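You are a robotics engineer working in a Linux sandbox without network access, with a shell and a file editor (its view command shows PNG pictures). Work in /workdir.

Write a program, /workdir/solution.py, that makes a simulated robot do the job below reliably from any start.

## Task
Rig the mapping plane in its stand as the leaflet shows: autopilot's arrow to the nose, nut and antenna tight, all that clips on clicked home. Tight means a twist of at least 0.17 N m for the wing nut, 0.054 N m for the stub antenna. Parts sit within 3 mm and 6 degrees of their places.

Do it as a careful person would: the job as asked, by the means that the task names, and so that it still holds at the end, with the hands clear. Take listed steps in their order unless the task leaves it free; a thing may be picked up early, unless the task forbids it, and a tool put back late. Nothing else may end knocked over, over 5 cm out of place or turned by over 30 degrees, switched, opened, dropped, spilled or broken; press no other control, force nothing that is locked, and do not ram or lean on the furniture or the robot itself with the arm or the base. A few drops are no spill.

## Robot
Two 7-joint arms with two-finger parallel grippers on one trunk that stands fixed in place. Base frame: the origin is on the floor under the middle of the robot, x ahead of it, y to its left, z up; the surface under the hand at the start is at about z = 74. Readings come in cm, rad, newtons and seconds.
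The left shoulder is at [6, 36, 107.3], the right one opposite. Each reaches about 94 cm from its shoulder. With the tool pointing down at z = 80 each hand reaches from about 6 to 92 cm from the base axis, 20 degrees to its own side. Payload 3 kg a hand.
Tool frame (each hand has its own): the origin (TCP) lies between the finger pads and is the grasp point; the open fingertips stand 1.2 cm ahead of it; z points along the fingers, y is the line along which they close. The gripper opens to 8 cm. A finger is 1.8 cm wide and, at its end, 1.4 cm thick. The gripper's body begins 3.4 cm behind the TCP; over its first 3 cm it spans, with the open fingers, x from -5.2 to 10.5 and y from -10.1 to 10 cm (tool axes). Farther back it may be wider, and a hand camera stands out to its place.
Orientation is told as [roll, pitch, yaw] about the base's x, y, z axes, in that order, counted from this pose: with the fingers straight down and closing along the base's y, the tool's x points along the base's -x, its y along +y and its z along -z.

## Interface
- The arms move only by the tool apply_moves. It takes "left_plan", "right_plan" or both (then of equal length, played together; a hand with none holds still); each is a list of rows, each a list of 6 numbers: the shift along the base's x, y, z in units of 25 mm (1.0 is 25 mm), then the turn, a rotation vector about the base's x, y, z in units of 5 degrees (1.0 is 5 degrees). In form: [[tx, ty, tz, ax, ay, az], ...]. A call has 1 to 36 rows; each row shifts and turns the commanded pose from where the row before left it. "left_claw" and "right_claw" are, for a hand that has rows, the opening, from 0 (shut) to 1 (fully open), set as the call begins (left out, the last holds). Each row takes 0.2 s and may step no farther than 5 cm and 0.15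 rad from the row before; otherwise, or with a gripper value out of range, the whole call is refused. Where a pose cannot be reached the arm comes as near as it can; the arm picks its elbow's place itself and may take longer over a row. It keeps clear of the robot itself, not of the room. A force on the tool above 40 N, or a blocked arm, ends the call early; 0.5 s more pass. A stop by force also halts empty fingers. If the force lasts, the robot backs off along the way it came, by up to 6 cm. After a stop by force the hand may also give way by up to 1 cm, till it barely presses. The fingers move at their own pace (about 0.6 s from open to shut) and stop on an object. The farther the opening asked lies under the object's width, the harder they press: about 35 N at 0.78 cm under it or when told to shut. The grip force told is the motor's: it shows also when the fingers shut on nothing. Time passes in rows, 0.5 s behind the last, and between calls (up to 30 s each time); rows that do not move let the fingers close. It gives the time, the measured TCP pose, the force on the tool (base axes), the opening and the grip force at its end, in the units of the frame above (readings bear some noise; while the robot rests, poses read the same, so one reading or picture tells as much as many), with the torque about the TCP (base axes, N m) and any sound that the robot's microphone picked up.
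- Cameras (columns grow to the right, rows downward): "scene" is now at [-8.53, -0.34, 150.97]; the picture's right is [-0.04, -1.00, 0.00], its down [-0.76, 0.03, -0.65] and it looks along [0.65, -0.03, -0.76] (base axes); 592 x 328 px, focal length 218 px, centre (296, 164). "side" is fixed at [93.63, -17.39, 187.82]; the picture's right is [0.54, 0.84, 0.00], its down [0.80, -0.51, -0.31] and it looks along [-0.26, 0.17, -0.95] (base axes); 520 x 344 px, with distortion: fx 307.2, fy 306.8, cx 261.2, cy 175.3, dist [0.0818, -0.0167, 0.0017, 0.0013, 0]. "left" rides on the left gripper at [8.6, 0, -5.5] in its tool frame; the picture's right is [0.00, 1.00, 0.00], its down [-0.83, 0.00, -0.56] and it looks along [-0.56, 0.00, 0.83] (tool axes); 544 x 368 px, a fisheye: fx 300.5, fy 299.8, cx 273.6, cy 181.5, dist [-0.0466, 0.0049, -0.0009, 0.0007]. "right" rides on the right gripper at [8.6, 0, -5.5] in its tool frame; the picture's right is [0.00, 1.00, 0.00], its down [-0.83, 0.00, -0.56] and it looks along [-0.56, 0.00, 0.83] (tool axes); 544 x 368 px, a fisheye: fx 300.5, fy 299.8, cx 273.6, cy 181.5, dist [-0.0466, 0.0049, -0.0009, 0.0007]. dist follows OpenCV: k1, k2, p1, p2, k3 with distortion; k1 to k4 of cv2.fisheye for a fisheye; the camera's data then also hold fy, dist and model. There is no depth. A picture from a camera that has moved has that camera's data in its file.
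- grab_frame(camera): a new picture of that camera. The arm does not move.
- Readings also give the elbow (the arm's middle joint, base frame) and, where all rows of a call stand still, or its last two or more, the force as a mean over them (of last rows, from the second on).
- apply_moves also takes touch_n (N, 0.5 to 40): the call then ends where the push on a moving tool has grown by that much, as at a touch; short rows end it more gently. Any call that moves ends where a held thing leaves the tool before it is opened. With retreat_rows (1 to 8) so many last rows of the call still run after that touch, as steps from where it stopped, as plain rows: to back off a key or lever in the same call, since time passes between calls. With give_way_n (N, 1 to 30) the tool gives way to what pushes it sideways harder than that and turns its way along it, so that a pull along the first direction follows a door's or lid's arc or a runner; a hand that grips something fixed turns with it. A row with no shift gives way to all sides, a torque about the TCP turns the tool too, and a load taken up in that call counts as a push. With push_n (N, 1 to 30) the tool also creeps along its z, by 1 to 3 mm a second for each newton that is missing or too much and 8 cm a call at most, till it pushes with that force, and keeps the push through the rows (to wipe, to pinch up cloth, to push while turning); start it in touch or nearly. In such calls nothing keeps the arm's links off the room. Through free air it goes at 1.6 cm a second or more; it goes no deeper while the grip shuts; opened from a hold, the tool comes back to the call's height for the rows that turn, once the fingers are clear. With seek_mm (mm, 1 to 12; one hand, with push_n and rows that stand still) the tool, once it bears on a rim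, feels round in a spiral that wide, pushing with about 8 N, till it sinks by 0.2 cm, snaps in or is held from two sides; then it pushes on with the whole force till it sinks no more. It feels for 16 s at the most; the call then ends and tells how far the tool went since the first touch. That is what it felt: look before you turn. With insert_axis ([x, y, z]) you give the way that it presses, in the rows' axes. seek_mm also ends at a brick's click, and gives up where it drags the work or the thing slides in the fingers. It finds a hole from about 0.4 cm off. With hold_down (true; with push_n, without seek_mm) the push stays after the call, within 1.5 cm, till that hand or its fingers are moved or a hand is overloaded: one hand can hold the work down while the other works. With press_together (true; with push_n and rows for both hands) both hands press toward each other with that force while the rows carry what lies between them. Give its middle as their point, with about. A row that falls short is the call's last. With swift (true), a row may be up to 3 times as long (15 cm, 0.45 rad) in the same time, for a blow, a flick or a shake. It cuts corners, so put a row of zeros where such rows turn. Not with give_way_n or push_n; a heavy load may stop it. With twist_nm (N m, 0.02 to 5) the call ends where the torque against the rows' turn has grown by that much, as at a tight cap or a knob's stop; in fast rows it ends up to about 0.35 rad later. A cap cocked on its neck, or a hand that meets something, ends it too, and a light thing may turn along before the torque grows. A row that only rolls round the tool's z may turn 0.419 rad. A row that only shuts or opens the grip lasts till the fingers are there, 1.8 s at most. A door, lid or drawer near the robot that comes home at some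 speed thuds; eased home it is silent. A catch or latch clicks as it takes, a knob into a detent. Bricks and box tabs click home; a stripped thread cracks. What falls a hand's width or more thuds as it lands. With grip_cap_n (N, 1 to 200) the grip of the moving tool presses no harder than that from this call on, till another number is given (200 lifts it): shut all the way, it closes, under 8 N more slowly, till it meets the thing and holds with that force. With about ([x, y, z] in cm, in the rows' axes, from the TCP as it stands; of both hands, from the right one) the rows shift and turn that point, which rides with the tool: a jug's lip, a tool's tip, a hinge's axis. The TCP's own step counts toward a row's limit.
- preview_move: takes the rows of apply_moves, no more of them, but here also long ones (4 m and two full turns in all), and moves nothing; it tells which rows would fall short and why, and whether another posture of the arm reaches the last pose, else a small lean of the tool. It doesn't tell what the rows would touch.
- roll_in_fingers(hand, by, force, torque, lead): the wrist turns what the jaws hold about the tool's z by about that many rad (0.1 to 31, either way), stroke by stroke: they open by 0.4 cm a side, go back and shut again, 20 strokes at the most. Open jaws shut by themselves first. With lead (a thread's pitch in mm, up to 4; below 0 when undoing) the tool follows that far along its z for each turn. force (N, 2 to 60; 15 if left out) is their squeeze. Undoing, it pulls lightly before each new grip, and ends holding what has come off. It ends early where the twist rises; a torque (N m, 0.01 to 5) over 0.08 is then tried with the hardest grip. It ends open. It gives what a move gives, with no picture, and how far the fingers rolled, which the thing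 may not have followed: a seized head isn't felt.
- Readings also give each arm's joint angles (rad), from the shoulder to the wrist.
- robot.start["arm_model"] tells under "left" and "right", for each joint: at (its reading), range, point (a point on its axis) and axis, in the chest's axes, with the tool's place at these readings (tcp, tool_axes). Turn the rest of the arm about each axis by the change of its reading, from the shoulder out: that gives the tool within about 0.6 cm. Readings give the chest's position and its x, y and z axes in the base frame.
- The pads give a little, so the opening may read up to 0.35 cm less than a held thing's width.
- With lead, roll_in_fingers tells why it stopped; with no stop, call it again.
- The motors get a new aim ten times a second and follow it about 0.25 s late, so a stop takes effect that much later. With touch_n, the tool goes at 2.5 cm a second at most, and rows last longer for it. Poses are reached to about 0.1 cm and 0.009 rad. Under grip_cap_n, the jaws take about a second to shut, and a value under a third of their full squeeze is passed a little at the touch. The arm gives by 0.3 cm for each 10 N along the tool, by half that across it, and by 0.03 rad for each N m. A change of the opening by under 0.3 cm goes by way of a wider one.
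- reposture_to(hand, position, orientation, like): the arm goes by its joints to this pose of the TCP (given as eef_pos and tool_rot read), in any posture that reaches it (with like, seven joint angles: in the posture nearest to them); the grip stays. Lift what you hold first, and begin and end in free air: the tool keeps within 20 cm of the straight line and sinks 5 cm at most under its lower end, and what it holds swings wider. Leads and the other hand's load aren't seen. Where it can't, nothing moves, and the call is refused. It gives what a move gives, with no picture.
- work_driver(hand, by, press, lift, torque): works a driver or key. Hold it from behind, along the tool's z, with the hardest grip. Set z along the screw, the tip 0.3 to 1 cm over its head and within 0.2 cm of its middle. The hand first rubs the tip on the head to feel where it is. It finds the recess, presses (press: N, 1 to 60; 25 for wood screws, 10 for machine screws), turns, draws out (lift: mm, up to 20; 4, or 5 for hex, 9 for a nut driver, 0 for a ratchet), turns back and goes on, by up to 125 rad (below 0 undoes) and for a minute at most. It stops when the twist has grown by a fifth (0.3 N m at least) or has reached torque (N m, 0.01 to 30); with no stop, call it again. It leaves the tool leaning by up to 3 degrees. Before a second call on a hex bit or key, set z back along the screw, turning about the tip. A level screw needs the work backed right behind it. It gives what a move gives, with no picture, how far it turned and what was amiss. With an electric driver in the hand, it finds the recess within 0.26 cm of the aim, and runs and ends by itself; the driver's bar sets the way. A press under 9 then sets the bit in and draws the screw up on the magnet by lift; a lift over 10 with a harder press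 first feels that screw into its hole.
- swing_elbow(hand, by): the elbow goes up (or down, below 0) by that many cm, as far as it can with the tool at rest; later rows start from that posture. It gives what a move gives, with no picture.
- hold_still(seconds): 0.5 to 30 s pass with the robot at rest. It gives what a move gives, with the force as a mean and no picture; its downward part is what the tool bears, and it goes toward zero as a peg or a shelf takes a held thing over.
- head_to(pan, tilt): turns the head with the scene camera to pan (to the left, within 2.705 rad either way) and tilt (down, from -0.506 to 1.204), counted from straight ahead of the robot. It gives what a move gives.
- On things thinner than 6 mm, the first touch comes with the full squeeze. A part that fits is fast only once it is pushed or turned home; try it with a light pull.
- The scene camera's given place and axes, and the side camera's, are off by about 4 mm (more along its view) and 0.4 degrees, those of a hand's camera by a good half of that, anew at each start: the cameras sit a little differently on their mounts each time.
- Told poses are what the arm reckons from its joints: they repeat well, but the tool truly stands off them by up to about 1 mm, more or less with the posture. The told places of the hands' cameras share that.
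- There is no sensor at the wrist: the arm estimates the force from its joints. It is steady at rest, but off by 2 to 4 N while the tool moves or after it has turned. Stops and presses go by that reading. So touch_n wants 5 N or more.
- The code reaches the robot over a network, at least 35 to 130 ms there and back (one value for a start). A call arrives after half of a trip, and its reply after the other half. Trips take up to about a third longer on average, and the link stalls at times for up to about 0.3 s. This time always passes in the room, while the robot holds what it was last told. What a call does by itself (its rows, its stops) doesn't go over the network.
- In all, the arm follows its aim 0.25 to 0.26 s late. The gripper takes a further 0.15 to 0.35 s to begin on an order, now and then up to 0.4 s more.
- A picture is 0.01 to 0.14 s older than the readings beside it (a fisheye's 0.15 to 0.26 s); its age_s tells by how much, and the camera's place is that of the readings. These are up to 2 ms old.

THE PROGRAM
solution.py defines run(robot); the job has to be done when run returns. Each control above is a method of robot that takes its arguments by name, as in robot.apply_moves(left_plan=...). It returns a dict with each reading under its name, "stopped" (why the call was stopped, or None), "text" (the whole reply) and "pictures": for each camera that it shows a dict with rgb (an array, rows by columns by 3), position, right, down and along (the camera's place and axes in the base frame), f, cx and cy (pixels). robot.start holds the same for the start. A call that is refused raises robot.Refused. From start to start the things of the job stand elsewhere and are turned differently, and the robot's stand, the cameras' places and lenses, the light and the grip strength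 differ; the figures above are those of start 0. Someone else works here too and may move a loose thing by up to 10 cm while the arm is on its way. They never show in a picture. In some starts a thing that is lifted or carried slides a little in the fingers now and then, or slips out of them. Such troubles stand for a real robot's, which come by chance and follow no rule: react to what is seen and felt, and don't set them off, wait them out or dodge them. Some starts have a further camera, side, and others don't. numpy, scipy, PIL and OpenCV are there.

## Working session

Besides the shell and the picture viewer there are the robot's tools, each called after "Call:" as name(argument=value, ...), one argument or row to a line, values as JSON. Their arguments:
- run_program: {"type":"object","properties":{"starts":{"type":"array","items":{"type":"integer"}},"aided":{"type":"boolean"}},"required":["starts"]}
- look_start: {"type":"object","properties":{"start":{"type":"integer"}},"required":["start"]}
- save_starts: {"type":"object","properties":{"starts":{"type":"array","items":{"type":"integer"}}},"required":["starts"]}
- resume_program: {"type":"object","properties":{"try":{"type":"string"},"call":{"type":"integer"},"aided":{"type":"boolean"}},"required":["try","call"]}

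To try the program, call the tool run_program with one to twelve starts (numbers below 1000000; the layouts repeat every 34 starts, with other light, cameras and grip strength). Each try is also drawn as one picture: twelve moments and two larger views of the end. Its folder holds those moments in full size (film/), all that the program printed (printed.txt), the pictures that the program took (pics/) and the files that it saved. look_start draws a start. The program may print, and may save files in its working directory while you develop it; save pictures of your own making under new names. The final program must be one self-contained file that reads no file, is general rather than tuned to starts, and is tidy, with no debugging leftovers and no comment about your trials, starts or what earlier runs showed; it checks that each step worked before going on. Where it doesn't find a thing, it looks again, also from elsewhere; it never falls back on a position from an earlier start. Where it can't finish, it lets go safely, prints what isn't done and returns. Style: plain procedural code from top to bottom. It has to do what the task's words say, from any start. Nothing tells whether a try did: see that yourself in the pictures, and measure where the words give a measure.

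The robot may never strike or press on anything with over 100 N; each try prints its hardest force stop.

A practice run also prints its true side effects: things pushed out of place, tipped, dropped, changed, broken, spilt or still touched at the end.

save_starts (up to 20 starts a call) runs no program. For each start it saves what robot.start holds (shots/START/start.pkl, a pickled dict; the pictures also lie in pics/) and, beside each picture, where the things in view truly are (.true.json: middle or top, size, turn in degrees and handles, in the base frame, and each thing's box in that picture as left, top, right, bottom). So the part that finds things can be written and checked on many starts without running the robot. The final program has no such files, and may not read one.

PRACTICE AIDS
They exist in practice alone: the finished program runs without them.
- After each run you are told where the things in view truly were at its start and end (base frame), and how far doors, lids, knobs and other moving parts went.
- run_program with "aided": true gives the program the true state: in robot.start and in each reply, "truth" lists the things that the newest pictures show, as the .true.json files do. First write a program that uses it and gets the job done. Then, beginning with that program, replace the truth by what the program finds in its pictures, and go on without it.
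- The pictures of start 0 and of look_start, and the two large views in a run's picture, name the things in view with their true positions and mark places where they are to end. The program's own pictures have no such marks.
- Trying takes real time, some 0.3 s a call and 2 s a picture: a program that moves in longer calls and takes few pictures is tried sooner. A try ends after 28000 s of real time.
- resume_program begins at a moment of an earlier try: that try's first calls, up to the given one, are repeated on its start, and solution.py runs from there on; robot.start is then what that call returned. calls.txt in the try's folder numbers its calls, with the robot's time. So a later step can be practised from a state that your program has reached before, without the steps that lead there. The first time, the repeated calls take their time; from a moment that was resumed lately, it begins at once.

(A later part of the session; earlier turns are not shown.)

```bash
cd /workdir && wc -l src/* && cat src/60_plan.py
```

```text
    21 src/00_head.py
   199 src/10_geom.py
   172 src/20_models.py
   197 src/30_edges.py
   276 src/40_search.py
   162 src/50_arms.py
   548 src/60_plan.py
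    62 src/70_job.py
   192 src/75_look.py
   340 src/80_handle.py
    92 src/90_run.py
  2261 total


# ---------------------------------------------------------------- room for the hand

MAP_CELL, MAP_STEP, MAP_TOP = 0.15, 0.11, 238
MAP_CORNER, MAP_SIZE = np.array([10.0, -84.0]), (760, 1120)
MARGINS = (0.15, 0.5, 1.0, 1.7)


def shell(solids, spacing):
    """Points on the faces of convex solids."""
    points = np.vstack([cover(corners[face], spacing) for corners in solids for face in ConvexHull(corners).simplices])
    points = np.vstack([*solids, points])
    return points[thinned(points, spacing)].astype(np.float32)


FINGER_POINTS = shell([corners for _, corners in SHAPES["finger"][0]] + [box(span(0.88), (0, 1.4), (0, 1.2))], 0.3)
BODY_POINTS = shell([np.vstack([box(span(2.1), span(10.1), [-3.4]), box(span(3.1), span(10.4), (-6.5, -11.0))]),
                     box((-5.2, -2.5), span(1.7), (-7.7, -3.9)),
                     carry(shift(9.15, 0, -6.25) @ turn(y=-0.6), box(span(1.1), span(1.2), span(1.0))),
                     mirrored([(2.5, 0.6, -8.0), (2.5, 0.6, -9.0), (8.6, 0.6, -6.1), (8.6, 0.6, -7.0)])], 0.7)
KEY_POINTS = BODY_POINTS[BODY_POINTS[:, 2] > -7.8][spread_out(BODY_POINTS[BODY_POINTS[:, 2] > -7.8], 90)]
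WRIST_POINTS = shell([post(0, 0, [(5.5, -11.0), (5.5, -28.0)], 10)], 2.0)
BALL_POINTS = shell([post(0, 0, [(2.5, -6.0), (5.5, -3.5), (6.5, 0), (5.5, 3.5)], 8)], 2.2)


def map_cells(points):
    cells = ((points[..., :2] - MAP_CORNER) / MAP_CELL + 0.5).astype(np.int32)
    return np.clip(cells[..., 0], 0, MAP_SIZE[0] - 1), np.clip(cells[..., 1], 0, MAP_SIZE[1] - 1)


def height_maps(things):
    """How high the things stand over the table, grown by each of the margins."""
    return drawn_maps(tuple((kind, tuple(pose.ravel())) for kind, pose in things))


@functools.lru_cache(8)
def drawn_maps(things):
    heights = np.zeros(MAP_SIZE, np.uint8)
    for kind, pose in things:
        points = carry(np.reshape(pose, (4, 4)), MODELS[kind].skin)
        steps = np.clip(np.round((points[:, 2] - job.table) / MAP_STEP), 1, MAP_TOP).astype(np.uint8)
        np.maximum.at(heights, map_cells(points), steps)
    left, top, columns, rows = cv2.boundingRect(heights)
    used = np.s_[max(top - 12, 0):top + rows + 12, max(left - 12, 0):left + columns + 12]
    maps = np.zeros((len(MARGINS), *MAP_SIZE), np.uint8)
    for k, margin in enumerate(MARGINS):
        size = 2 * round(margin / MAP_CELL) + 1
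        grown = cv2.dilate(heights[used], cv2.getStructuringElement(cv2.MORPH_ELLIPSE, (size, size)))
        maps[k][used] = grown + (grown > 0) * np.uint8(0.7 * margin / MAP_STEP)
    return maps


def gap_maps(things):
    """The height maps, each with the floor and the roof of the gap under the plane."""
    aloft = [carry(pose, MODELS[kind].corners)[:, 2].min() > job.table + 2.5 for kind, pose in things]
    mirror = shift(z=2 * job.table + MAP_TOP * MAP_STEP) @ np.diag([1, 1, -1, 1])
    floors = height_maps([thing for thing, high in zip(things, aloft) if not high])
    roofs = MAP_TOP - height_maps([(kind, mirror @ pose) for kind, pose in itertools.compress(things, aloft)])
    return np.stack([height_maps(things), floors, roofs], 1)


def margins_kept(points, maps):
    """For rows of points, how many of the maps all of a row lie above, or in the gap of."""
    cells, steps = map_cells(points), (points[..., 2] - job.table) / MAP_STEP
    if maps.ndim == 3:
        return sum((steps >= heights[cells]).all(-1).astype(int) for heights in maps)
    return sum(((steps >= heights[cells]) | (steps >= floor[cells]) & (steps < roof[cells])).all(-1).astype(int)
               for heights, floor, roof in maps)


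def placed(poses, points):
    """The points carried by each of the poses."""
    poses = np.asarray(poses, np.float32)
    return np.asarray(points, np.float32) @ poses[:, :3, :3].transpose(0, 2, 1) + poses[:, None, :3, 3]


def finger_points(opening):
    return np.vstack([carry(finger, FINGER_POINTS) for finger in finger_poses(min(opening, WIDEST))])


def arm_is_clear(hand, tools, joints, maps):
    """Whether the wrist and the forearm, which bulges toward the other arm, pass over all things."""
    _, points, axes = arm_poses(hand, joints)
    wrist, forearm, inward = points[:, 4], points[:, 3] - points[:, 4], -SIDE[hand] * axes[:, 5]
    balls = [(wrist + part * forearm + bulge * inward)[:, None] + size * BALL_POINTS
             for part, bulge, size in ((0, 0, 1), (0.2, 0, 1), (0, 8.7, 0.8), (0.17, 7.5, 0.65))]
    return margins_kept(np.concatenate(balls + [placed(tools, WRIST_POINTS)], 1), maps[3:]) > 0


def slant(tools):
    return np.arccos(np.clip(-tools[..., 2, 2], -1, 1))


def still_open(costs):
    """The indices of the finite costs, in batches."""
    indices = np.flatnonzero(costs < np.inf)
    return [indices[first:first + 200] for first in range(0, len(indices), 200)]


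def stance_costs(hand, tools, width, maps):
    """How awkward each tool pose is around a thing so wide (inf: no reach or no room), and the joints."""
    tools, fingers = np.asarray(tools), finger_points(width + 0.5)
    joints, across = np.zeros((len(tools), 7)), np.maximum(-SIDE[hand] * tools[:, 1, 3], 0)
    costs = np.where((across > 28) | (slant(tools) > 70 * DEG), np.inf, 0.015 * across)
    for pose in job.bad_spots:
        costs += 3 * (length((tools - pose)[:, :2, 3]) < 3) * (np.abs(tools - pose)[:, :3, :3].max((1, 2)) < 0.2)
    for points, lowest, grown, prices in ((KEY_POINTS, 0.3, maps[1:2], [0]), (fingers, 0.03, maps[:3], [1.2, 0.3, 0]),
                                          (BODY_POINTS, 0.3, maps[1:], [1.0, 0.3, 0])):
        for some in still_open(costs):
            there = placed(tools[some], points)
            costs[some] += np.take([np.inf, *prices],
                                   margins_kept(there, grown) * (there[..., 2].min(1) > job.table + lowest))
    for some in still_open(costs):
        joints[some], strain = solve_arm(hand, tools[some])
        costs[some] += np.where(arm_is_clear(hand, tools[some], joints[some], maps), strain, np.inf)
    return costs, joints


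# ---------------------------------------------------------------- grips and seats

SEATING, MOVING, RIGHTING, TURNING, ASKEW, PRESSING = "seating", "moving", "righting", "turning", "askew", "pressing"


def grip(width, floor, x=0.0, y=0.0, angles=(90,), rise=0, cost=0.0, uses=(SEATING, MOVING, RIGHTING)):
    """Where a part may be held: the fingers close along one of the angles and reach down to the floor."""
    ways = [(turn(z=angle * DEG) @ turn(y=rise * DEG))[:3, 0] * sign for angle in angles for sign in (1, -1)]
    return Record(width=width, floor=floor, point=np.array([x, y, floor + 0.85]), ways=ways, cost=cost, uses=uses)


def askew_grips(long, wide, top, xs=(0,), most=90, rises=(0, 10, -10, 20, -20)):
    """For tight corners: the jaws catch the top of a block at any angle, and turn it as they close."""
    grips = []
    for x, angle, rise, bite in itertools.product(xs, range(90 - most, 91 + most, 10), rises, (1.1, 0.6)):
        along, across = np.abs([np.cos(angle * DEG), np.sin(angle * DEG)]) + 1e-6
        width = min(long * along + wide * across, (wide + 2.4 * along) / across, (long + 2.4 * across) / along)
        slope = np.sin(abs(rise) * DEG)
        off = abs(angle - 90) if most < 90 else min(angle % 90, -angle % 90)
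        if width < 7.4 and (not x or abs(angle - 90) < 60):
            grips.append(grip(width + 1.7 * slope, max(top - bite - slope * width / 2, 0.15), x, 0, [angle], rise,
                              0.04 * off + 0.08 * abs(rise) + 2 * (1.1 - bite), [ASKEW]))
    return grips


def box_grips(long, wide, top, floor, xs=(0,)):
    return ([grip(wide, floor, uses=(SEATING, MOVING)), grip(long, floor, angles=[0], cost=0.2, uses=[MOVING]),
             grip(wide, 0.6 * top - 0.85, uses=[RIGHTING]), grip(long, 0.6 * top - 0.85, angles=[0], uses=[RIGHTING])]
            + askew_grips(long, wide, top, xs))


ROUND = range(0, 180, 15)


def disc_grips(wide, floor):
    return [grip(wide, floor, angles=ROUND)] + [
        grip(wide + 0.02 * abs(rise), 0.6, angles=range(0, 180, 6), rise=rise, cost=0.08 * abs(rise), uses=[ASKEW])
        for rise in (6, -6, 11, -11)]


WINGS = (("green wing", 1), ("red wing", -1))
GRIPS = {
    "battery": box_grips(5.2, 3.2, 3.3, 2.1, (0, 1.5, -1.5)),
    "camera": box_grips(3.0, 3.6, 3.3, 2.1),
    "autopilot": box_grips(2.8, 3.0, 3.2, 2.5),
    "hatch": [grip(5.6, floor, x, cost=0.06 * x * x + floor - 0.7, uses=(MOVING, RIGHTING, SEATING)[:3 - (abs(x) > 3)])
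              for x in (0, 2.5, -2.5, 5, -5) for floor in (0.7, 1.5)] + [grip(2.3, 0.3, x, rise=90, uses=[RIGHTING])
                                                                         for x in span(2.5)],
    "gps": disc_grips(3.2, 0.25),
    **{wing: [grip(2.3, 1.4, -0.6, way * 9.2), grip(1.9, 1.3, -0.6, way * 16.5, cost=1.0),
              grip(6.95, -0.6, 0.2, way * 26.3, [0], uses=[TURNING]),
              grip(7.4, -0.6, 0.15, way * 21, [0], uses=[RIGHTING])] for wing, way in WINGS},
    "clamp": [grip(5.4, 0.17), grip(7.6, 0.17, angles=[0], cost=2.5, uses=[MOVING])]
    + [grip(5.4, 0.17, x, cost=0.6, uses=[MOVING]) for x in span(2)],
    "nut": disc_grips(2.5, 0.3) + [grip(2.5, 0.85, angles=ROUND, cost=1.0, uses=[MOVING])],
    "servo": box_grips(2.3, 1.2, 2.3, 1.1),
    "pod": [grip(2.4, 1.32, -0.4), grip(2.4, 1.32, 0.6, uses=[TURNING])] + askew_grips(9.0, 2.4, 2.4, (0.3, -2.4), 40)
    + [grip(2.4, 1.32, x, rise=rise, cost=0.3 + 0.03 * abs(rise), uses=[MOVING])
       for x in (0.3, -2.4) for rise in (0, 12, -12, 21, -21)]
    + [grip(2.4, 1.32, -2.8, rise=side * rise, uses=[RIGHTING])
       for rise in (30, 42, 52, 58, 64, 75) for side in (1, -1)],
    "winglet": [grip(0.5, 2.2, 0.5), grip(0.5, 3.6, 1.2, cost=0.6), grip(0.5, 4.5, 1.6, cost=1.2, uses=[MOVING]),
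                grip(4.2, 0.38, 0.1, angles=[0], uses=[RIGHTING]), grip(5.4, 1.8, 1.2, rise=90, uses=[ASKEW])]
    + askew_grips(3.0, 0.5, 5.0, [1.5], 50),
    "tailplane": [grip(5.0, 0.15, y=y, angles=[0], cost=0.3 * abs(y)) for y in (0, 1.0, -1.0)]
    + [grip(5.1, 0.15, 0.22, -1.7 * way, [17.3 * way], cost=2.5, uses=[SEATING]) for way in (1, -1)]
    + [grip(1.0, 0.8, 0.4, uses=[PRESSING])],
    "fin": [grip(0.6, 4.6, 0.7), grip(0.6, 6.2, 1.3, cost=0.6), grip(0.6, 7.2, 1.6, cost=1.2, uses=[MOVING]),
            grip(4.8, 0.6, angles=[0], uses=[RIGHTING]), grip(3.5, 3.6, 0.8, angles=[0], rise=13, uses=[ASKEW])]
    + askew_grips(3.2, 0.6, 7.5, [1.4], 50),
    "antenna": [grip(1.1, 4.1, angles=ROUND, uses=(SEATING, MOVING)),
                grip(0.95, 4.9, angles=ROUND, cost=1.0, uses=[MOVING]),
                grip(1.2, 2.2, angles=ROUND, uses=(MOVING, RIGHTING))],
}
TILTS = np.array([turn(y=angle * DEG) for angle in (0, 8, -8, 16, -16, 24, -24, 30, -30, 36, -36, 41, -41, 46, -46,
                                                    54, -54)])
PAD_CORNERS = box(span(0.88), [0], (-0.5, 1.2))


def seat(kind, base, x, y, z, depth, turns=(0,), leans=(0,), tilt=31):
    """A step of the leaflet: the part's place on its base, how deep it goes in, and the turns that look alike.

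    At the end of the arms' reach the part may go in at one of the leans, and the hand may tilt on it.
    """
    return Record(kind=kind, base=base, place=shift(x, y, z), depth=depth, turns=[turn(z=a * DEG) for a in turns],
                  leans=np.multiply(leans, DEG), tilt=tilt * DEG)


EITHER_WAY, ANY_WAY = (0, 180), range(0, 360, 15)
STEPS = [seat("battery", "fuselage", -15.6, 0, 4.35, 1.8, EITHER_WAY),
         seat("camera", "fuselage", -10.9, 0, 4.35, 1.8, EITHER_WAY),
         seat("autopilot", "fuselage", -7.35, 0, 4.35, 1.8),
         seat("hatch", "fuselage", -12.0, 0, 6.17, 2.4, EITHER_WAY),
         seat("gps", "hatch", 0, 0, 2.37, 0.9, ANY_WAY),
         *[seat(wing, "fuselage", 0, 0, 8.58, 2.0) for wing, _ in WINGS],
         seat("clamp", "fuselage", 0, 0, 9.78, 1.85, EITHER_WAY),
         seat("nut", "fuselage", 0, 0, 10.58, 1.05, ANY_WAY, tilt=2),
         *[seat("servo", wing, -0.6, way * 16.49, 1.38, 0.8, EITHER_WAY) for wing, way in WINGS],
         *[seat("pod", wing, -0.6, way * 9.2, 1.36, 0.8) for wing, way in WINGS],
         *[seat("winglet", wing, -0.6, way * 26.58, 1.4, 0.8) for wing, way in WINGS],
         seat("tailplane", "fuselage", 16.02, 0, 7.95, 2.0, leans=(0, 4, 7, 9, 11, 13, 15), tilt=47),
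         seat("fin", "fuselage", 16.02, 0, 8.75, 1.2, tilt=47),
         seat("antenna", "fuselage", 7.8, 0, 8.7, 0.9, ANY_WAY, (0, 1.5, 3, 4), tilt=2)]
TWIST = {"nut": 0.17, "antenna": 0.054}
CLIPS = ("hatch", "gps", "pod", "winglet", "fin")


def grip_poses(hold, pose):
    """The tool poses that take a thing at this pose by one of its grips."""
    tools = np.zeros((0, 4, 4))
    for closing in hold.ways @ pose[:3, :3].T:
        if abs(closing[2]) < 0.38:
            along = (closing * closing[2] - UP) / np.sqrt(1 - closing[2] ** 2)
            upright = shift(*carry(pose, hold.point))
            upright[:3, :3] = np.transpose([np.cross(closing, along), closing, along])
            tools = np.vstack([tools, upright @ TILTS @ shift(z=-0.35)])
    if is_upright(pose):
        tools[:, :3, 3] += np.outer(hold.floor - placed(inverse(pose) @ tools, PAD_CORNERS)[..., 2].min(1), pose[:3, 2])
    lowest = placed(tools, PAD_CORNERS)[..., 2].min(1) - np.abs(tools[:, 2, 1]) * (hold.width / 2 + 1.7)
    tools[:, 2, 3] += np.maximum(job.table + 0.1 - lowest, 0)
    return tools[(lowest > job.table - 0.15) | (ASKEW not in hold.uses)]


def is_covered(kind, pose, others, margin):
    """Whether a wing or the tailplane reaches over the thing, or within this margin of it."""
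    points = carry(pose, MODELS[kind].skin[MODELS[kind].skin_picks])
    return any(hidden_by(MODELS[other], place, points, points[0] + 1e4 * UP, margin).any()
               for other, place in others if other.endswith(("wing", "tailplane"))
               and carry(place, MODELS[other].middle)[2] > points[:, 2].mean() + 0.5)


def pick_options(kind, pose, others, use, count, tilt=np.pi):
    """For each hand and grip, the best tool poses that take the thing, with their costs and joints."""
    if is_covered(kind, pose, others, 0.1):
        return []
    maps, options = height_maps(others), []
    with_itself = height_maps([(kind, pose)])[1:2]
    for hold in (hold for hold in GRIPS[kind] if use in hold.uses):
        tools = grip_poses(hold, pose)
        tools = tools[-tools[:, :3, 2] @ pose[:3, 2] >= np.cos(tilt)]
        for hand in HANDS:
            costs, joints = stance_costs(hand, tools, hold.width, maps)
            costs += hold.cost + 1.5 * slant(tools) + 0.15 * (hand != job.hand)
            best = np.argsort(costs)[:np.isfinite(costs).sum()]
            best = best[margins_kept(placed(tools[best], BODY_POINTS), with_itself) > 0][:count]
< truncated lines 278-284 >
...HTING


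def pick_cost(kind, pose, others):
    options = [] if is_covered(kind, pose, others, 1.2) else pick_options(kind, pose, others, moving_use(pose), 1)
    return options[0].costs[0] if options else np.inf


def carry_plans(pose, options, goals, others, strict=0.5):
    """Ways to take a thing from its pose to one of the goals, the best first.

    goals are pairs of a pose and its cost; strict weighs the tool's slant there.
    """
    maps, plans = height_maps(others), []
    for option in options if goals else ():
        ends = (np.array([goal for goal, _ in goals]) @ inverse(pose) @ option.tools[:, None]).reshape(-1, 4, 4)
        costs, joints = stance_costs(option.hand, ends, option.hold.width, maps)
        swing = np.abs(joints - np.repeat(option.joints, len(goals), 0)).max(1)
        costs += (option.costs[:, None] + [cost for _, cost in goals]).ravel() + strict * slant(ends) ** 2 + 0.1 * swing
        plans += [Record(hand=option.hand, hold=option.hold, tool=inverse(pose) @ option.tools[k // len(goals)],
                         goal=goals[k % len(goals)][0], cost=costs[k]) for k in np.flatnonzero(costs < np.inf)]
    return sorted(plans, key=lambda plan: plan.cost)


# ---------------------------------------------------------------- planning ahead

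def poses_of(*left_out):
    return [(thing.kind, thing.pose) for thing in job.things
            if thing.pose is not None and not any(thing is other for other in left_out)]


def thing_called(kind):
    return next(thing for thing in job.things if thing.kind == kind)


def loose_parts():
    return [thing for thing in job.things if thing.kind in GRIPS and not thing.seated and thing.pose is not None]


def middle_of(thing):
    return thing.last_seen if thing.pose is None else carry(thing.pose, MODELS[thing.kind].middle)


def seat_pose(step):
    base = thing_called(step.base)
    if base.seated:
        return base.pose @ step.place
    return seat_pose(next(other for other in STEPS if other.kind == step.base)) @ step.place


def seat_plans(part, pose, others):
    """Ways to take the part straight to its seat."""
    step = STEPS[part.step]
    options, home = pick_options(part.kind, pose, others, SEATING, 32, step.tilt), seat_pose(step)
    for angle in step.leans:
        leaning = raised(home, 5 * angle) @ turn(y=-angle)
        plans = carry_plans(pose, options, [(leaning @ alike, 60 * angle) for alike in step.turns], others, 6.0)
        if plans:
            return plans
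    return []


def rigged_up_to(number):
    """The things that stay, with the plane as it is before this step."""
    return ([(kind, pose) for kind, pose in poses_of() if kind not in GRIPS]
            + [(step.kind, seat_pose(step)) for step in STEPS[:number]])


def would_be_shut_in(part, number):
    """Whether this step would leave a loose part hard to get at."""
    step = STEPS[number]
    if number < 3 or not near_to([(step.kind, seat_pose(step))], part.kind, part.pose, 22.0):
        return False
    after = pick_cost(part.kind, part.pose, rigged_up_to(number + 1))
    return after > 2.2 and after >= pick_cost(part.kind, part.pose, rigged_up_to(number)) + 0.8


def room_around(others):
    """For each map cell, how far it is to the nearest thing or to the table's edge."""
    free = job.top & (height_maps(others)[0] == 0)
    return cv2.distanceTransform(free.astype(np.uint8), cv2.DIST_L2, 3) * MAP_CELL


def free_places(part, stance, count):
    """Poses and costs for the part, standing that way up, at so many bare spots in each strip of the table."""
    model, target = MODELS[part.kind], carry(seat_pose(STEPS[part.step]), MODELS[part.kind].middle)
    rigged = rigged_up_to(len(STEPS))
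    room = room_around(rigged + poses_of(part))
    headroom = room_around([(kind, pose) for kind, pose in rigged if kind != "rest"])
    spots = np.array(list(itertools.product(range(36, 85, 2), range(-62, 63, 2), [job.table])))
    worth = (0.4 * np.minimum(room[map_cells(spots)] - model.radius, 5)
             + 0.2 * np.minimum(headroom[map_cells(spots)], 12)
             - 0.02 * (length(spots - middle_of(part)) + length(spots - target))
             - sum(length(spots - place) < model.radius + 14 for place in part.keep_off) * 3.0)
    centred, places = shift(*-carry(stance, model.middle)[:2]) @ stance, []
    for strip in (0, 1, 2, 3) * count:
        best = np.where(np.digitize(spots[:, 1], (-27, 0, 27)) == strip, worth, -np.inf).argmax()
        spot, value = spots[best], worth[best]
        worth[length(spots - spot) < 9] = -np.inf
        for angle in np.arange(0, 360, 30) * DEG:
            goal = shift(*spot) @ turn(z=angle) @ centred
            spare = room[map_cells(carry(goal, model.skin[model.skin_picks]))].min()
            if spare > 1.0:
                places.append((goal, 0.3 * max(3 - spare, 0) - value))
    return places


def rocking_path(kind, pose, tool):
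    """Tool poses that let a leaning part, which pivots between the fingers, down onto its foot."""
    corners, twist = carry(pose, MODELS[kind].corners), np.r_[0, 0, 0, turn_between(pose, at_rest(kind, pose))]
    straighten, pivot, path = -0.4 * twist * (length(twist) > 45 * DEG), corners[corners[:, 2].argmin()], []
    for share in np.linspace(0, 1, int(length(twist) / (2.5 * DEG)) + 2):
        rocked, there = nudged(SAME, share * twist, pivot), nudged(tool, share * straighten, tool[:3, 3])
        there[:3, 3] = carry(rocked, tool[:3, 3]) + (pivot[2] - carry(rocked, corners)[:, 2].min()) * UP
        path.append(raised(there, max(job.table + 0.1 - carry(there, PAD_CORNERS)[:, 2].min(), 0)))
    return path


def turning_plans(part, pose, others):
    """Ways to turn a long part over: it is taken by one end, stood on the other, and let down beyond that."""
    options, goals = pick_options(part.kind, pose, others, TURNING, 40), []
    for (goal, cost), angle in itertools.product(free_places(part, SAME, 4) if options else (), (1.1, 1.25, 1.4)):
        along = MODELS[part.kind].middle - options[0].hold.point
        leaning = resting(part.kind, goal, np.sin(angle) * np.round(along / length(along)) - np.cos(angle) * UP)
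        goals.append((raised(leaning, job.table), cost + 4 * angle))
    return [plan for plan in carry_plans(pose, options, goals, others)[:80]
            for way in [rocking_path(part.kind, plan.goal, plan.goal @ plan.tool)[::-5]]
            if np.isfinite(stance_costs(plan.hand, way, WIDEST, height_maps(others))[0]).all()]


def righting_plans(part, pose, others):
    """Ways to give a fallen part a quarter turn: taken with the hand tilted one way, set down tilted the other."""
    if lean(pose) > 130 * DEG and any(TURNING in hold.uses for hold in GRIPS[part.kind]):
        return turning_plans(part, pose, others)
    if lean(pose) > 130 * DEG or part.kind == "hatch" and abs(pose[2, 1]) > 0.7:
        downs = [down for down in SIDES if down in FALLEN.get(part.kind, ()) and abs(pose[2, :3] @ down) < 0.7]
    else:
        downs = [-UP]
    askew = 0.9 if part.kind == "pod" else 0.15
    shorts = (19, 30, 40) if part.kind == "pod" or 105 * DEG < lean(pose) < 130 * DEG else (0, 7, 13, 16, 19)
    options, plans = pick_options(part.kind, pose, others, RIGHTING, 400), []
    for down in np.array(downs):
        fitting, goals = [], []
        for option in options:
            level = np.abs(option.tools[:, :3, 1] @ np.transpose([UP, pose[:3, :3] @ down])).max(1) < askew
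            if level.any():
                fitting.append(changed(option, tools=option.tools[level], costs=option.costs[level],
                                       joints=option.joints[level]))
        for goal, cost in free_places(part, resting(part.kind, SAME, down), 3) if fitting else ():
            for short in np.radians(shorts):
                leaning = resting(part.kind, goal, np.cos(short) * down - np.sin(short) * pose[2, :3])
                goals.append((raised(leaning, job.table), cost + 6 * short + 36 * short ** 2))
        plans += carry_plans(pose, fitting, goals, others)
    return sorted(plans, key=lambda plan: plan.cost)


def best_onward(part, plans):
    """Of ways to set a part down, the best one from whose end it can go on toward its seat in its turn."""
    later = rigged_up_to(part.step) + [(other.kind, other.pose) for other in loose_parts() if other.step > part.step]
    plans = list({id(plan.goal): plan for plan in plans[::-1]}.values())
    plans.sort(key=lambda plan: plan.cost)
    totals = []
    for plan in plans:
        pose = raised(at_rest(part.kind, plan.goal), job.table)
        upright = is_upright(pose)
        onward = seat_plans(part, pose, later) if upright else righting_plans(part, pose, poses_of(part))
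        totals.append(plan.cost + (onward[0].cost if onward else np.inf) + 9 * is_covered(part.kind, pose, later, 2.0))
        if np.isfinite(totals).sum() >= (8 if upright else 3) and (min(totals) < plan.cost + 4 or not upright):
            break
    return plans[np.argmin(totals)] if plans else None


def righting_plan(part, others):
    return None if is_upright(part.pose) else best_onward(part, righting_plans(part, part.pose, others))


def aside_plan(part, others, use=None):
    """The best way to set a part down, the same way up, on bare table."""
    options = pick_options(part.kind, part.pose, others, use or moving_use(part.pose), 4)[:4]
    goals = free_places(part, raised(at_rest(part.kind, part.pose), 0.2), 4) if options else []
    return best_onward(part, carry_plans(part.pose, options, goals, others))


def askew_plan(part, others):
    return aside_plan(part, others, ASKEW)


def bearing_points(part):
    """The foot of a part, and places on its top that lie over it."""
    skin, rest = carry(part.pose, MODELS[part.kind].skin), at_rest(part.kind, part.pose)
    heights = (carry(rest, MODELS[part.kind].skin) if length(turn_between(part.pose, rest)) < 20 * DEG else skin)[:, 2]
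    foot = skin[heights < heights.min() + 0.2]
    points = np.vstack([foot.mean(0) + share * (foot[spread_out(foot, count)] - foot.mean(0))
                        for share, count in ((0, 1), (0.35, 4), (0.7, 8), (0.87, 4))])
    points = points[thinned(points - points[0], 0.6)]
    points[:, 2] = [skin[length((skin - point)[:, :2]) < 0.7, 2].max(initial=0) for point in points]
    return foot, points


def fingertip_poses(opening):
    """Tool poses that set the lowest fingertip on the origin."""
    rises = (4, -4, 12, -12, 22, -22) if opening else (0, 12, -12, 22, -22)
    tools = np.vstack([turn(z=yaw * DEG) @ DOWN @ TILTS[:15] @ turn(x=rise * DEG)
                       for yaw in range(0, 360, 10) for rise in rises])
    tips = placed(tools, box(span(0.61), span(1.43 + opening / 2), [1.2]))
    bearing = tips[..., 2:] < tips[..., 2:].min(1, keepdims=True) + 0.01
    tools[:, :3, 3] = -(tips * bearing).sum(1) / bearing.sum(1)
    return tools


def open_ways(part, others):
    """The best few straight shifts over bare table after which the part can be gripped, with their costs."""
    outline, ways = carry(part.pose, MODELS[part.kind].skin[MODELS[part.kind].skin_picks]), []
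    gaps = gap_maps(others)[:2]
    for way in np.vstack([ring(0, 0, 0, distance, 16) for distance in (2.0, 4.0, 6.5, 9.0, 13.0, 18.0, 24.0)]):
        if length(way) > 10 and len(ways) > 11:
            break
        track = outline + 0.2 * UP + np.linspace(0.6 / length(way), 1, 15)[:, None, None] * way
        spare = margins_kept(track, gaps)
        if spare.all() and (np.diff(spare) >= 0).all() and spare[-1] == 2 and job.top[map_cells(track)].all():
            cost = pick_cost(part.kind, shift(*way) @ part.pose, others) + 0.012 * way @ way
            if cost < np.inf:
                ways.append((cost, way))
    return sorted(ways, key=lambda pair: pair[0])[:12]


def slide_plan(part, others, opening=0.0):
    """A way to slide a low or fallen part, under a fingertip, to where it can be gripped.

    Where the plane is in the way from above, the hand comes down at the far end and reaches in under it.
    """
    (foot, spots), turns = bearing_points(part), fingertip_poses(opening)
    if spots[:, 2].max() > job.table + 4 and is_upright(part.pose):
        return None
    points, tools = np.repeat(spots, len(turns), 0), np.tile(turns, (len(spots), 1, 1))
    tools[:, :3, 3] += points
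    tops, gaps, plans = height_maps(others), gap_maps(others), []
    first = np.array([stance_costs(hand, tools, opening, gaps)[0] + 3 * slant(tools) for hand in HANDS])
    for cost, way in open_ways(part, others) if first.min() < np.inf else ():
        ahead, astray, _ = ((points - middle_of(part)) @ turn(z=np.arctan2(way[1], way[0]))[:3, :3]).T
        tipping = 0.9 * (points[:, 2] - job.table) - ((foot @ way).max() - points @ way) / length(way)
        costs = cost + first + np.abs(astray) + 0.5 * np.maximum(-ahead, 0) + 6 * np.maximum(tipping, 0)
        for hand, row in zip(HANDS, costs):
            best = np.argsort(row)[:min(300, np.isfinite(row).sum())]

            def costs_at(share, maps, lift=0.0):
                return stance_costs(hand, shift(*share * way + lift * UP) @ tools[best], opening, maps)[0]

            roofed = np.isinf(costs_at(0, tops))
            totals = (row[best] + np.mean([costs_at(k / 8, gaps if k < 8 else tops) for k in range(1, 9)], 0)
                      + np.where(roofed, 3 + costs_at(0, gaps, 0.5), 0))
            plans += [Record(hand=hand, tool=inverse(part.pose) @ tools[k], opening=opening, way=way, entry=under * way,
                             cost=total) for k, under, total in zip(best, roofed, totals) if total < np.inf]
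    return min(plans, key=lambda plan: plan.cost, default=None)


def corner_plan(part, others):
    """A finger of the open hand gets farther into a corner than the shut pair."""
    return slide_plan(part, others, WIDEST)


def clearing_plan(part, waiting=()):
    """The next move toward having a part upright and easy to get at: the part to move, and how."""
    part.keep_off, waiting = [middle_of(other) for other in waiting], (*waiting, part)
    near = [other for other in loose_parts() if not any(other is one for one in waiting)
            and near_to([(other.kind, other.pose)], part.kind, part.pose, 11.0)]
    near.sort(key=lambda other: length(carry(other.pose, MODELS[other.kind].skin) - middle_of(part)).min())
    for planner in (righting_plan, aside_plan, askew_plan, slide_plan, corner_plan):
        plan = planner(part, poses_of(part))
        if plan:
            return part, plan
        if planner is not righting_plan and near and len(waiting) < 4 and planner(part, poses_of(part, *near)):
            hindrance = next(other for count, other in enumerate(near, 1)
                             if count == len(near) or planner(part, poses_of(part, *near[:count])))
            move = clearing_plan(hindrance, waiting)
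            if move:
                return move
    return None
```

```bash
cd /workdir && cat src/80_handle.py
```

```text
# ---------------------------------------------------------------- handling

def approach(part, tool, opening, over):
    """Come down over a part in two stages, fitting it anew at each; tool is in the part's frame."""
    travel(job.hand, raised(part.pose @ tool, 12), opening)
    views = [take_view(job.hand)]
    there = refit(part, views, (12, 6, 3))
    if there:
        glide(job.hand, [raised(part.pose @ tool, over + 4), raised(part.pose @ tool, over)], pace=2.1, rest=1)
        views.append(take_view(job.hand))
        there = refit(part, views, (8, 4, 3))
    gone = [part] * (not there) + [other for view in views for other in strayed(view) if not other.doubted]
    for other in gone:
        other.doubted = True
        lose(other)
    if gone:
        raise Trouble(f"the {gone[0].kind} is not where it was")


def roomy_opening(tool, width, others, spares):
    """The first opening, so much wider than the part, at which the fingers have the most room."""
    def leeway(spare):
        fingers = carry(tool, finger_points(width + spare))
        return max(margins_kept(fingers, height_maps(others)[:3]) * (fingers[:, 2].min() > job.table + 0.05),
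                   0.5 * (spare == spares[-1]))

    return width + max(spares, key=leeway)


def take_hold(part, plan):
    hand, hold = plan.hand, plan.hold
    note("pick", part.kind, hand, "cost", plan.cost, hold.point, "w", hold.width, "ASKEW" * (ASKEW in hold.uses), "tilt", slant(part.pose @ plan.tool) / DEG, "to", plan.goal[:3, 3], "lean", lean(part.pose) / DEG, lean(plan.goal) / DEG)  # DEV
    work_with(hand)
    top = carry(part.pose, MODELS[part.kind].corners)[:, 2].max()
    over = np.clip(top - carry(part.pose @ plan.tool, PAD_CORNERS)[:, 2].min() + 0.8, 2.5, 4.8)
    approach(part, plan.tool, roomy_opening(part.pose @ plan.tool, hold.width, poses_of(part), (1.4, 0.9, 0.5)), over)
    tool = part.pose @ plan.tool
    move(hand, [tool], pace=0.45, touch_n=10)
    if length(tool_pose(hand)[:3, 3] - tool[:3, 3]) > 0.35:
        lose(part)
        raise Trouble(f"the fingers did not get around the {part.kind}")
    move(hand, [], rest=2, opening=0)
    tool, width = tool_pose(hand), job.now[hand + "_gripper_width"]
    held = inverse(tool) @ part.pose
    held = shift(y=-carry(held, hold.point)[1]) @ held
    lose(part)
    if not max((hold.width - 0.7) * (ASKEW not in hold.uses), 0.15) < width < hold.width + 0.35:
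        raise Trouble(f"the fingers did not close on the {part.kind}")
    job.load = Record(part=part, hold=hold, held=held, width=width, origin=tool @ held)
    job.heard = ""


def pick_up(part, plan):
    take_hold(part, plan)
    if part.kind.endswith("wing"):
        for hidden in job.things:
            if hidden.pose is None and hidden.kind in GRIPS:
                hidden.last_seen = part.last_seen
    glide(job.hand, [raised(job.aim[job.hand], 0.6), raised(job.aim[job.hand], 3)], pace=1.3)
    job.load.width = job.now[job.hand + "_gripper_width"]
    check_load()


def check_load():
    if job.now[job.hand + "_gripper_width"] < 0.15:
        raise Trouble(f"the {job.load.part.kind} slipped out")


def release(spares=(0.8,)):
    """Open the fingers and draw them up off the part."""
    hand = job.hand
    opening = roomy_opening(job.aim[hand], job.load.width, poses_of(), spares)
    job.load.part.pose, job.load = tool_pose(hand) @ job.load.held, None
    move(hand, [], rest=2, opening=opening, grip_cap_n=200)
    glide(hand, [raised(job.aim[hand], 1), raised(job.aim[hand], 7)], pace=2.1, rest=1)


def set_down(goal):
    """Stand the held part on the table. If the hand cannot level it, it rocks onto its foot in a light grip."""
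    hand, part = job.hand, job.load.part
    unsure = ASKEW in job.load.hold.uses or not is_upright(job.load.origin)
    tool = goal @ inverse(job.load.held)
    travel(hand, raised(tool, 10))
    unsure |= not refit_load([take_view(hand)])
    pose, corners = tool @ job.load.held, MODELS[part.kind].corners
    for share in (1, 0.5, 0):
        goal = nudged(pose, np.r_[0, 0, 0, share * turn_between(pose, at_rest(part.kind, pose))], tool[:3, 3])
        goal = raised(goal, job.table - carry(goal, corners)[:, 2].min())
        if stance_costs(hand, [raised(goal, 0.15) @ inverse(job.load.held)], job.load.width,
                        height_maps(poses_of()))[0][0] < np.inf:
            break
    tool, flat = goal @ inverse(job.load.held), raised(at_rest(part.kind, goal), job.table)
    note("set down", "share", share, "leaning", length(turn_between(goal, flat)) / DEG, "unsure", unsure)  # DEV
    glide(hand, [raised(tool, 4)], pace=2.1)
    if not move(hand, [raised(tool, 0.6)], pace=0.4, touch_n=8):
        move(hand, [raised(tool, -0.8)], pace=0.15, touch_n=6)
    check_load()
    if length(turn_between(goal, flat)) > 4 * DEG:
        move(hand, [], rest=2, opening=0, grip_cap_n=3)
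        move(hand, rocking_path(part.kind, job.aim[hand] @ job.load.held, job.aim[hand]), rest=1)
    release((1.6, 0.8))
    part.pose = flat
    if not refit(part, [take_view(hand)], (12, 6, 3)):
        lose(part)
    elif unsure:
        examine(part, 0.6)


def put_back():
    """Set the held part down on bare table, or else where it came from."""
    load = job.load
    option = Record(hand=job.hand, hold=load.hold, tools=(load.origin @ inverse(load.held))[None], costs=np.zeros(1),
                    joints=joints_now(job.hand)[None])
    places = free_places(load.part, raised(at_rest(load.part.kind, load.origin), 0.2), 4)
    plan = best_onward(load.part, carry_plans(load.origin, [option], places, poses_of()))
    set_down(plan.goal if plan else load.origin)


def let_go():
    """Get the working hand empty and up in the air, without letting anything fall."""
    hand = job.hand
    for _ in range(3):
        if job.load and job.now[hand + "_gripper_width"] >= 0.15:
            with contextlib.suppress(Trouble):
                put_back()
    if job.load:
        job.load.part.last_seen, job.load = tool_pose(hand)[:3, 3], None
    move(hand, [], rest=2, opening=max(job.now[hand + "_gripper_width"] + 0.6, job.opening[hand]), grip_cap_n=200)
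    move(hand, [raised(job.aim[hand], max(job.table + 16 - job.aim[hand][2, 3], 2))], pace=2.0)


def slide(part, plan):
    note("slide", part.kind, plan.hand, plan.way, plan.opening, "tilt", slant(part.pose @ plan.tool) / DEG)  # DEV
    hand = plan.hand
    work_with(hand)
    approach(part, plan.tool, plan.opening, 3.0)
    tool = part.pose @ plan.tool
    glide(hand, [raised(tool, 0.6)], pace=1.0)
    move(hand, [raised(tool, -1.2)], pace=0.12, touch_n=6)
    top, pose = job.aim[hand][2, 3], part.pose
    for share in np.linspace(0, 1, int(length(plan.way) / 2) + 2)[1:]:
        goal = raised(shift(*share * plan.way) @ tool, (job.aim[hand] - tool)[2, 3])
        stopped = move(hand, [goal], pace=0.35, push_n=7, insert_axis=[0, 0, -1])
        part.pose = shift(*(job.aim[hand] - tool)[:2, 3]) @ pose
        if stopped or job.aim[hand][2, 3] < top - 0.9:
            lose(part)
            raise Trouble(stopped or f"the finger slipped off the {part.kind}")
    glide(hand, [raised(job.aim[hand], 12)], pace=2.5)
    move(hand, [], rest=2, opening=WIDEST)
    score, part.pose = settle([take_view(hand)], part.kind, part.pose, poses_of(part))
    note("slid", score)  # DEV
    if score < 0.5:
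        lose(part)


# ---------------------------------------------------------------- seating

def lookout(step, tool):
    """A pose high over the seat from which the camera sees much of the base, past the held part."""
    base, hand = thing_called(step.base), job.hand
    points = carry(base.pose, MODELS[base.kind].edge_points[::3])
    points = points[length(points - seat_pose(step)[:3, 3]) < 9]
    offsets = np.vstack([box((0, -5), (0, 5, -5, 10, -10), [0]) @ tool[:3, :3].T, (-3, 0, 0)])
    tools = [shift(x, y, step.depth + 7) @ tool for x, y, _ in offsets]
    maps, model = height_maps(poses_of()), MODELS[step.kind]
    costs = stance_costs(hand, tools, job.load.width, maps)[0] + 0.06 * length(offsets)
    costs += 9 * (margins_kept(placed(tools, carry(job.load.held, model.skin[model.skin_picks])), maps[3:]) == 0)
    for k, pose in enumerate(tools):
        view = changed(job.last_view, tool=pose, pose=pose @ job.mount[hand], fingers=finger_poses(job.load.width),
                       load=[(step.kind, pose @ job.load.held)])
        costs[k] -= np.log(in_sight(view, points, near_to(poses_of(), step.kind, seat_pose(step))).sum() + 5)
    return tools[costs.argmin()]


def lower_in(step, goal):
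    """Lower the held part toward the goal till it bears."""
    hand = job.hand
    tool, foot = goal @ inverse(job.load.held), job.load.held[:3, 3]
    above = raised(tool, step.depth + 0.55)
    glide(hand, [raised(above, 0.7), above], pace=0.6, rest=1)
    miss = np.r_[carry(above, foot) - carry(tool_pose(hand), foot), turn_between(tool_pose(hand), above)]
    note("miss", miss[:3], miss[3:] / DEG)  # DEV
    tool = nudged(tool, 0.7 * miss, carry(tool, foot))
    move(hand, [raised(tool, step.depth + 0.25)], pace=0.2)
    note("above", carry(tool_pose(hand), foot) - goal[:3, 3])  # DEV
    move(hand, [raised(tool, (seat_pose(step) - goal)[2, 3] - 0.6)], pace=0.14, touch_n=6)
    check_load()
    note("touch", carry(tool_pose(hand), foot) - seat_pose(step)[:3, 3])  # DEV


def has_entered(step, slack):
    """Whether the held part has clicked, or sunk onto its thread or to its seat, less this slack."""
    height = (tool_pose(job.hand) @ job.load.held - seat_pose(step))[2, 3]
    return "snap" in job.heard or height < (0.7 if step.kind in TWIST else 0.25 + slack)


def bring_in(step, goal):
    """Bring the held part over its seat, measure both, and lower it in."""
    hand, base = job.hand, thing_called(step.base)
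    place = inverse(base.pose) @ goal
    travel(hand, lookout(step, goal @ inverse(job.load.held)))
    views = []

    def measure(reaches):
        views.append(take_view(hand))
        seen = refit_load(views)
        refit(base, views, reaches)
        held = job.load.held
        tool = base.pose @ place @ inverse(held)
        room = stance_costs(hand, [shift(-0.3, 0, 0.3) @ tool, tool], job.load.width,
                            height_maps(poses_of())[[0, 0, 1, 2]])[0].min() < np.inf
        if not seen or not room or step.kind in TWIST and max(length(held[:2, 3]), 4 * length(held[:2, 2])) > 0.25:
            raise Trouble(f"the {step.kind} has slid in the fingers")
        return tool

    tool = measure((10, 5, 3))
    for offset in (0, 0, 0.15, -0.15):
        over = max(job.aim[hand][2, 3] - tool[2, 3] - 2, step.depth + 2.2)
        glide(hand, [raised(tool, over), raised(tool, step.depth + 2.2)], pace=2.1, rest=1)
        tool = measure((6, 4, 3))
        job.heard = ""
        lower_in(step, shift(offset) @ base.pose @ place)
        if not has_entered(step, 2.5 * lean(goal)):
            move(hand, [], rest=4, push_n=10, seek_mm=3, insert_axis=[0, 0, -1])
            check_load()
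            note("seek", (tool_pose(hand) @ job.load.held - seat_pose(step))[:3, 3])  # DEV
        if has_entered(step, np.clip(9 * (lean(goal) - 0.03), 2.5 * lean(goal), 1.0)):
            return
        glide(hand, [raised(job.aim[hand], step.depth + 1)], pace=0.6)
        views.clear()
    raise Trouble(f"the {step.kind} does not go in")


def press_home(step):
    """Press the held part into its seat. A clip must be heard to click, or else hold against a light pull."""
    hand, start = job.hand, job.aim[job.hand]
    for depth in (0.65, 0.95):
        move(hand, [raised(start, -depth)], pace=0.15, rest=1)
        move(hand, [start])
        if step.kind not in CLIPS or "snap" in job.heard:
            return
    if not move(hand, [raised(start, 0.9)], pace=0.1, touch_n=9):
        raise Trouble(f"the {step.kind} did not click home")
    move(hand, [raised(start, -0.65), start], pace=0.15)


def screw_down(step):
    """Run the held part down its thread, then turn on in a firm grip till the pads slip on it.

    It is tight when, after that, the twist asked for is there before it turns.
    """
    hand, start = job.hand, job.aim[job.hand]
    start = raised(start, seat_pose(step)[2, 3] + job.load.hold.floor + 1.45 - start[2, 3])
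    snug = False
    for _ in range(9):
        reply = call("roll_in_fingers", hand=hand, by=31, force=22, torque=1.25 * TWIST[step.kind], lead=0.8)
        job.aim[hand] = tool_pose(hand)
        firm = "twist" in (reply["stopped"] or "")
        if firm and snug and abs(float(re.search(r"rolled: (\S+)", reply["text"])[1])) < 0.5:
            return
        snug = firm
        wrist = SIDE[hand] * (joints_now(hand)[6] - job.arms[hand].ranges[6].mean())
        square = start @ turn(z=turn_between(start, job.aim[hand]) @ start[:3, 2] + snug * np.clip(wrist - 0.6, -2, 0))
        glide(hand, [square], pace=0.2, rest=1)
        if snug:
            move(hand, [], rest=7, opening=0, grip_cap_n=30)
            check_load()
            move(hand, [square @ turn(z=angle * DEG) for angle in range(5, 71, 5)])
            move(hand, [], rest=2, opening=job.load.width + 1.0, grip_cap_n=200)
    raise Trouble(f"the {step.kind} does not get tight")


def is_in_place(step, pose, slack=0.45):
    """Whether the part lies at its seat, as nearly as the pictures can tell."""
    model, home = MODELS[step.kind], seat_pose(step)
    angle = min(length(turn_between(home @ alike, pose)) for alike in step.turns) if len(step.turns) < 3 else lean(pose)
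    return length(carry(pose, model.middle) - carry(home, model.middle)) < slack and angle < 8 * DEG


def sits_right(step, part):
    """Look at a part that was put in; when in doubt, look again from other sides."""
    base, hand = thing_called(step.base), job.hand
    alike = min(step.turns, key=lambda alike: length(turn_between(seat_pose(step) @ alike, part.pose)))
    views = [take_view(hand)]
    for spread in ([0.1, 0.1, 0.3, 0.05, 0.05, 0.05], [0.3, 0.3, 0.6, 0.12, 0.12, 0.1]):
        refit(base, views, (6, 4, 3))
        part.pose = seat_pose(step) @ alike
        others = near_to(poses_of(part), part.kind, part.pose)
        fits = [fit_pose(views, part.kind, raised(part.pose, up), spread, others, (10, 6, 3)) for up in (0, 0.8)]
        scores = [agreement(views, part.kind, fit, others) - handicap for fit, handicap in zip(fits, (0, 0.08))]
        seen = fits[np.argmax(scores)]
        note("sits", (inverse(part.pose) @ seen)[:3, 3], turn_between(part.pose, seen) / DEG, scores, job.heard)  # DEV
        if max(scores) > 0.35 and is_in_place(step, seen):
            return True
        if len(views) == 1:
            views += look_around(middle_of(part), 13.0, 17, 3)
    part.pose = seen
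    if max(scores) < 0.35:
        lose(part)
    return False


def press_flat(step, part):
    """If a plate has stuck on its pins, press it down with a fingertip on either side of them."""
    if part.pose is None or length((part.pose - seat_pose(step))[:2, 3]) > 0.5:
        return False
    options = pick_options(part.kind, seat_pose(step), poses_of(part), PRESSING, 1)
    if not options:
        return False
    hand, tool = options[0].hand, options[0].tools[0]
    note("press flat", hand, slant(tool) / DEG)  # DEV
    work_with(hand)
    travel(hand, raised(tool, 7), 1.5)
    glide(hand, [raised(tool, step.depth + 0.5)], pace=1.5)
    move(hand, [raised(tool, -0.4)], pace=0.14, touch_n=14)
    glide(hand, [raised(tool, 7)], pace=2.1, rest=1)
    return True


def put_in(step, part, plan):
    """Take the part to its seat, make it fast and make sure of it."""
    if is_in_place(step, part.pose):
        take_hold(part, plan)
    else:
        pick_up(part, plan)
        bring_in(step, plan.goal)
    if step.kind in TWIST:
        try:
            screw_down(step)
        finally:
            release()
    else:
        if lean(plan.goal) < 5 * DEG:
            press_home(step)
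        release()
    if not (sits_right(step, part) or press_flat(step, part) and sits_right(step, part)):
        raise Trouble(f"the {part.kind} does not sit right")
    part.seated = True
```

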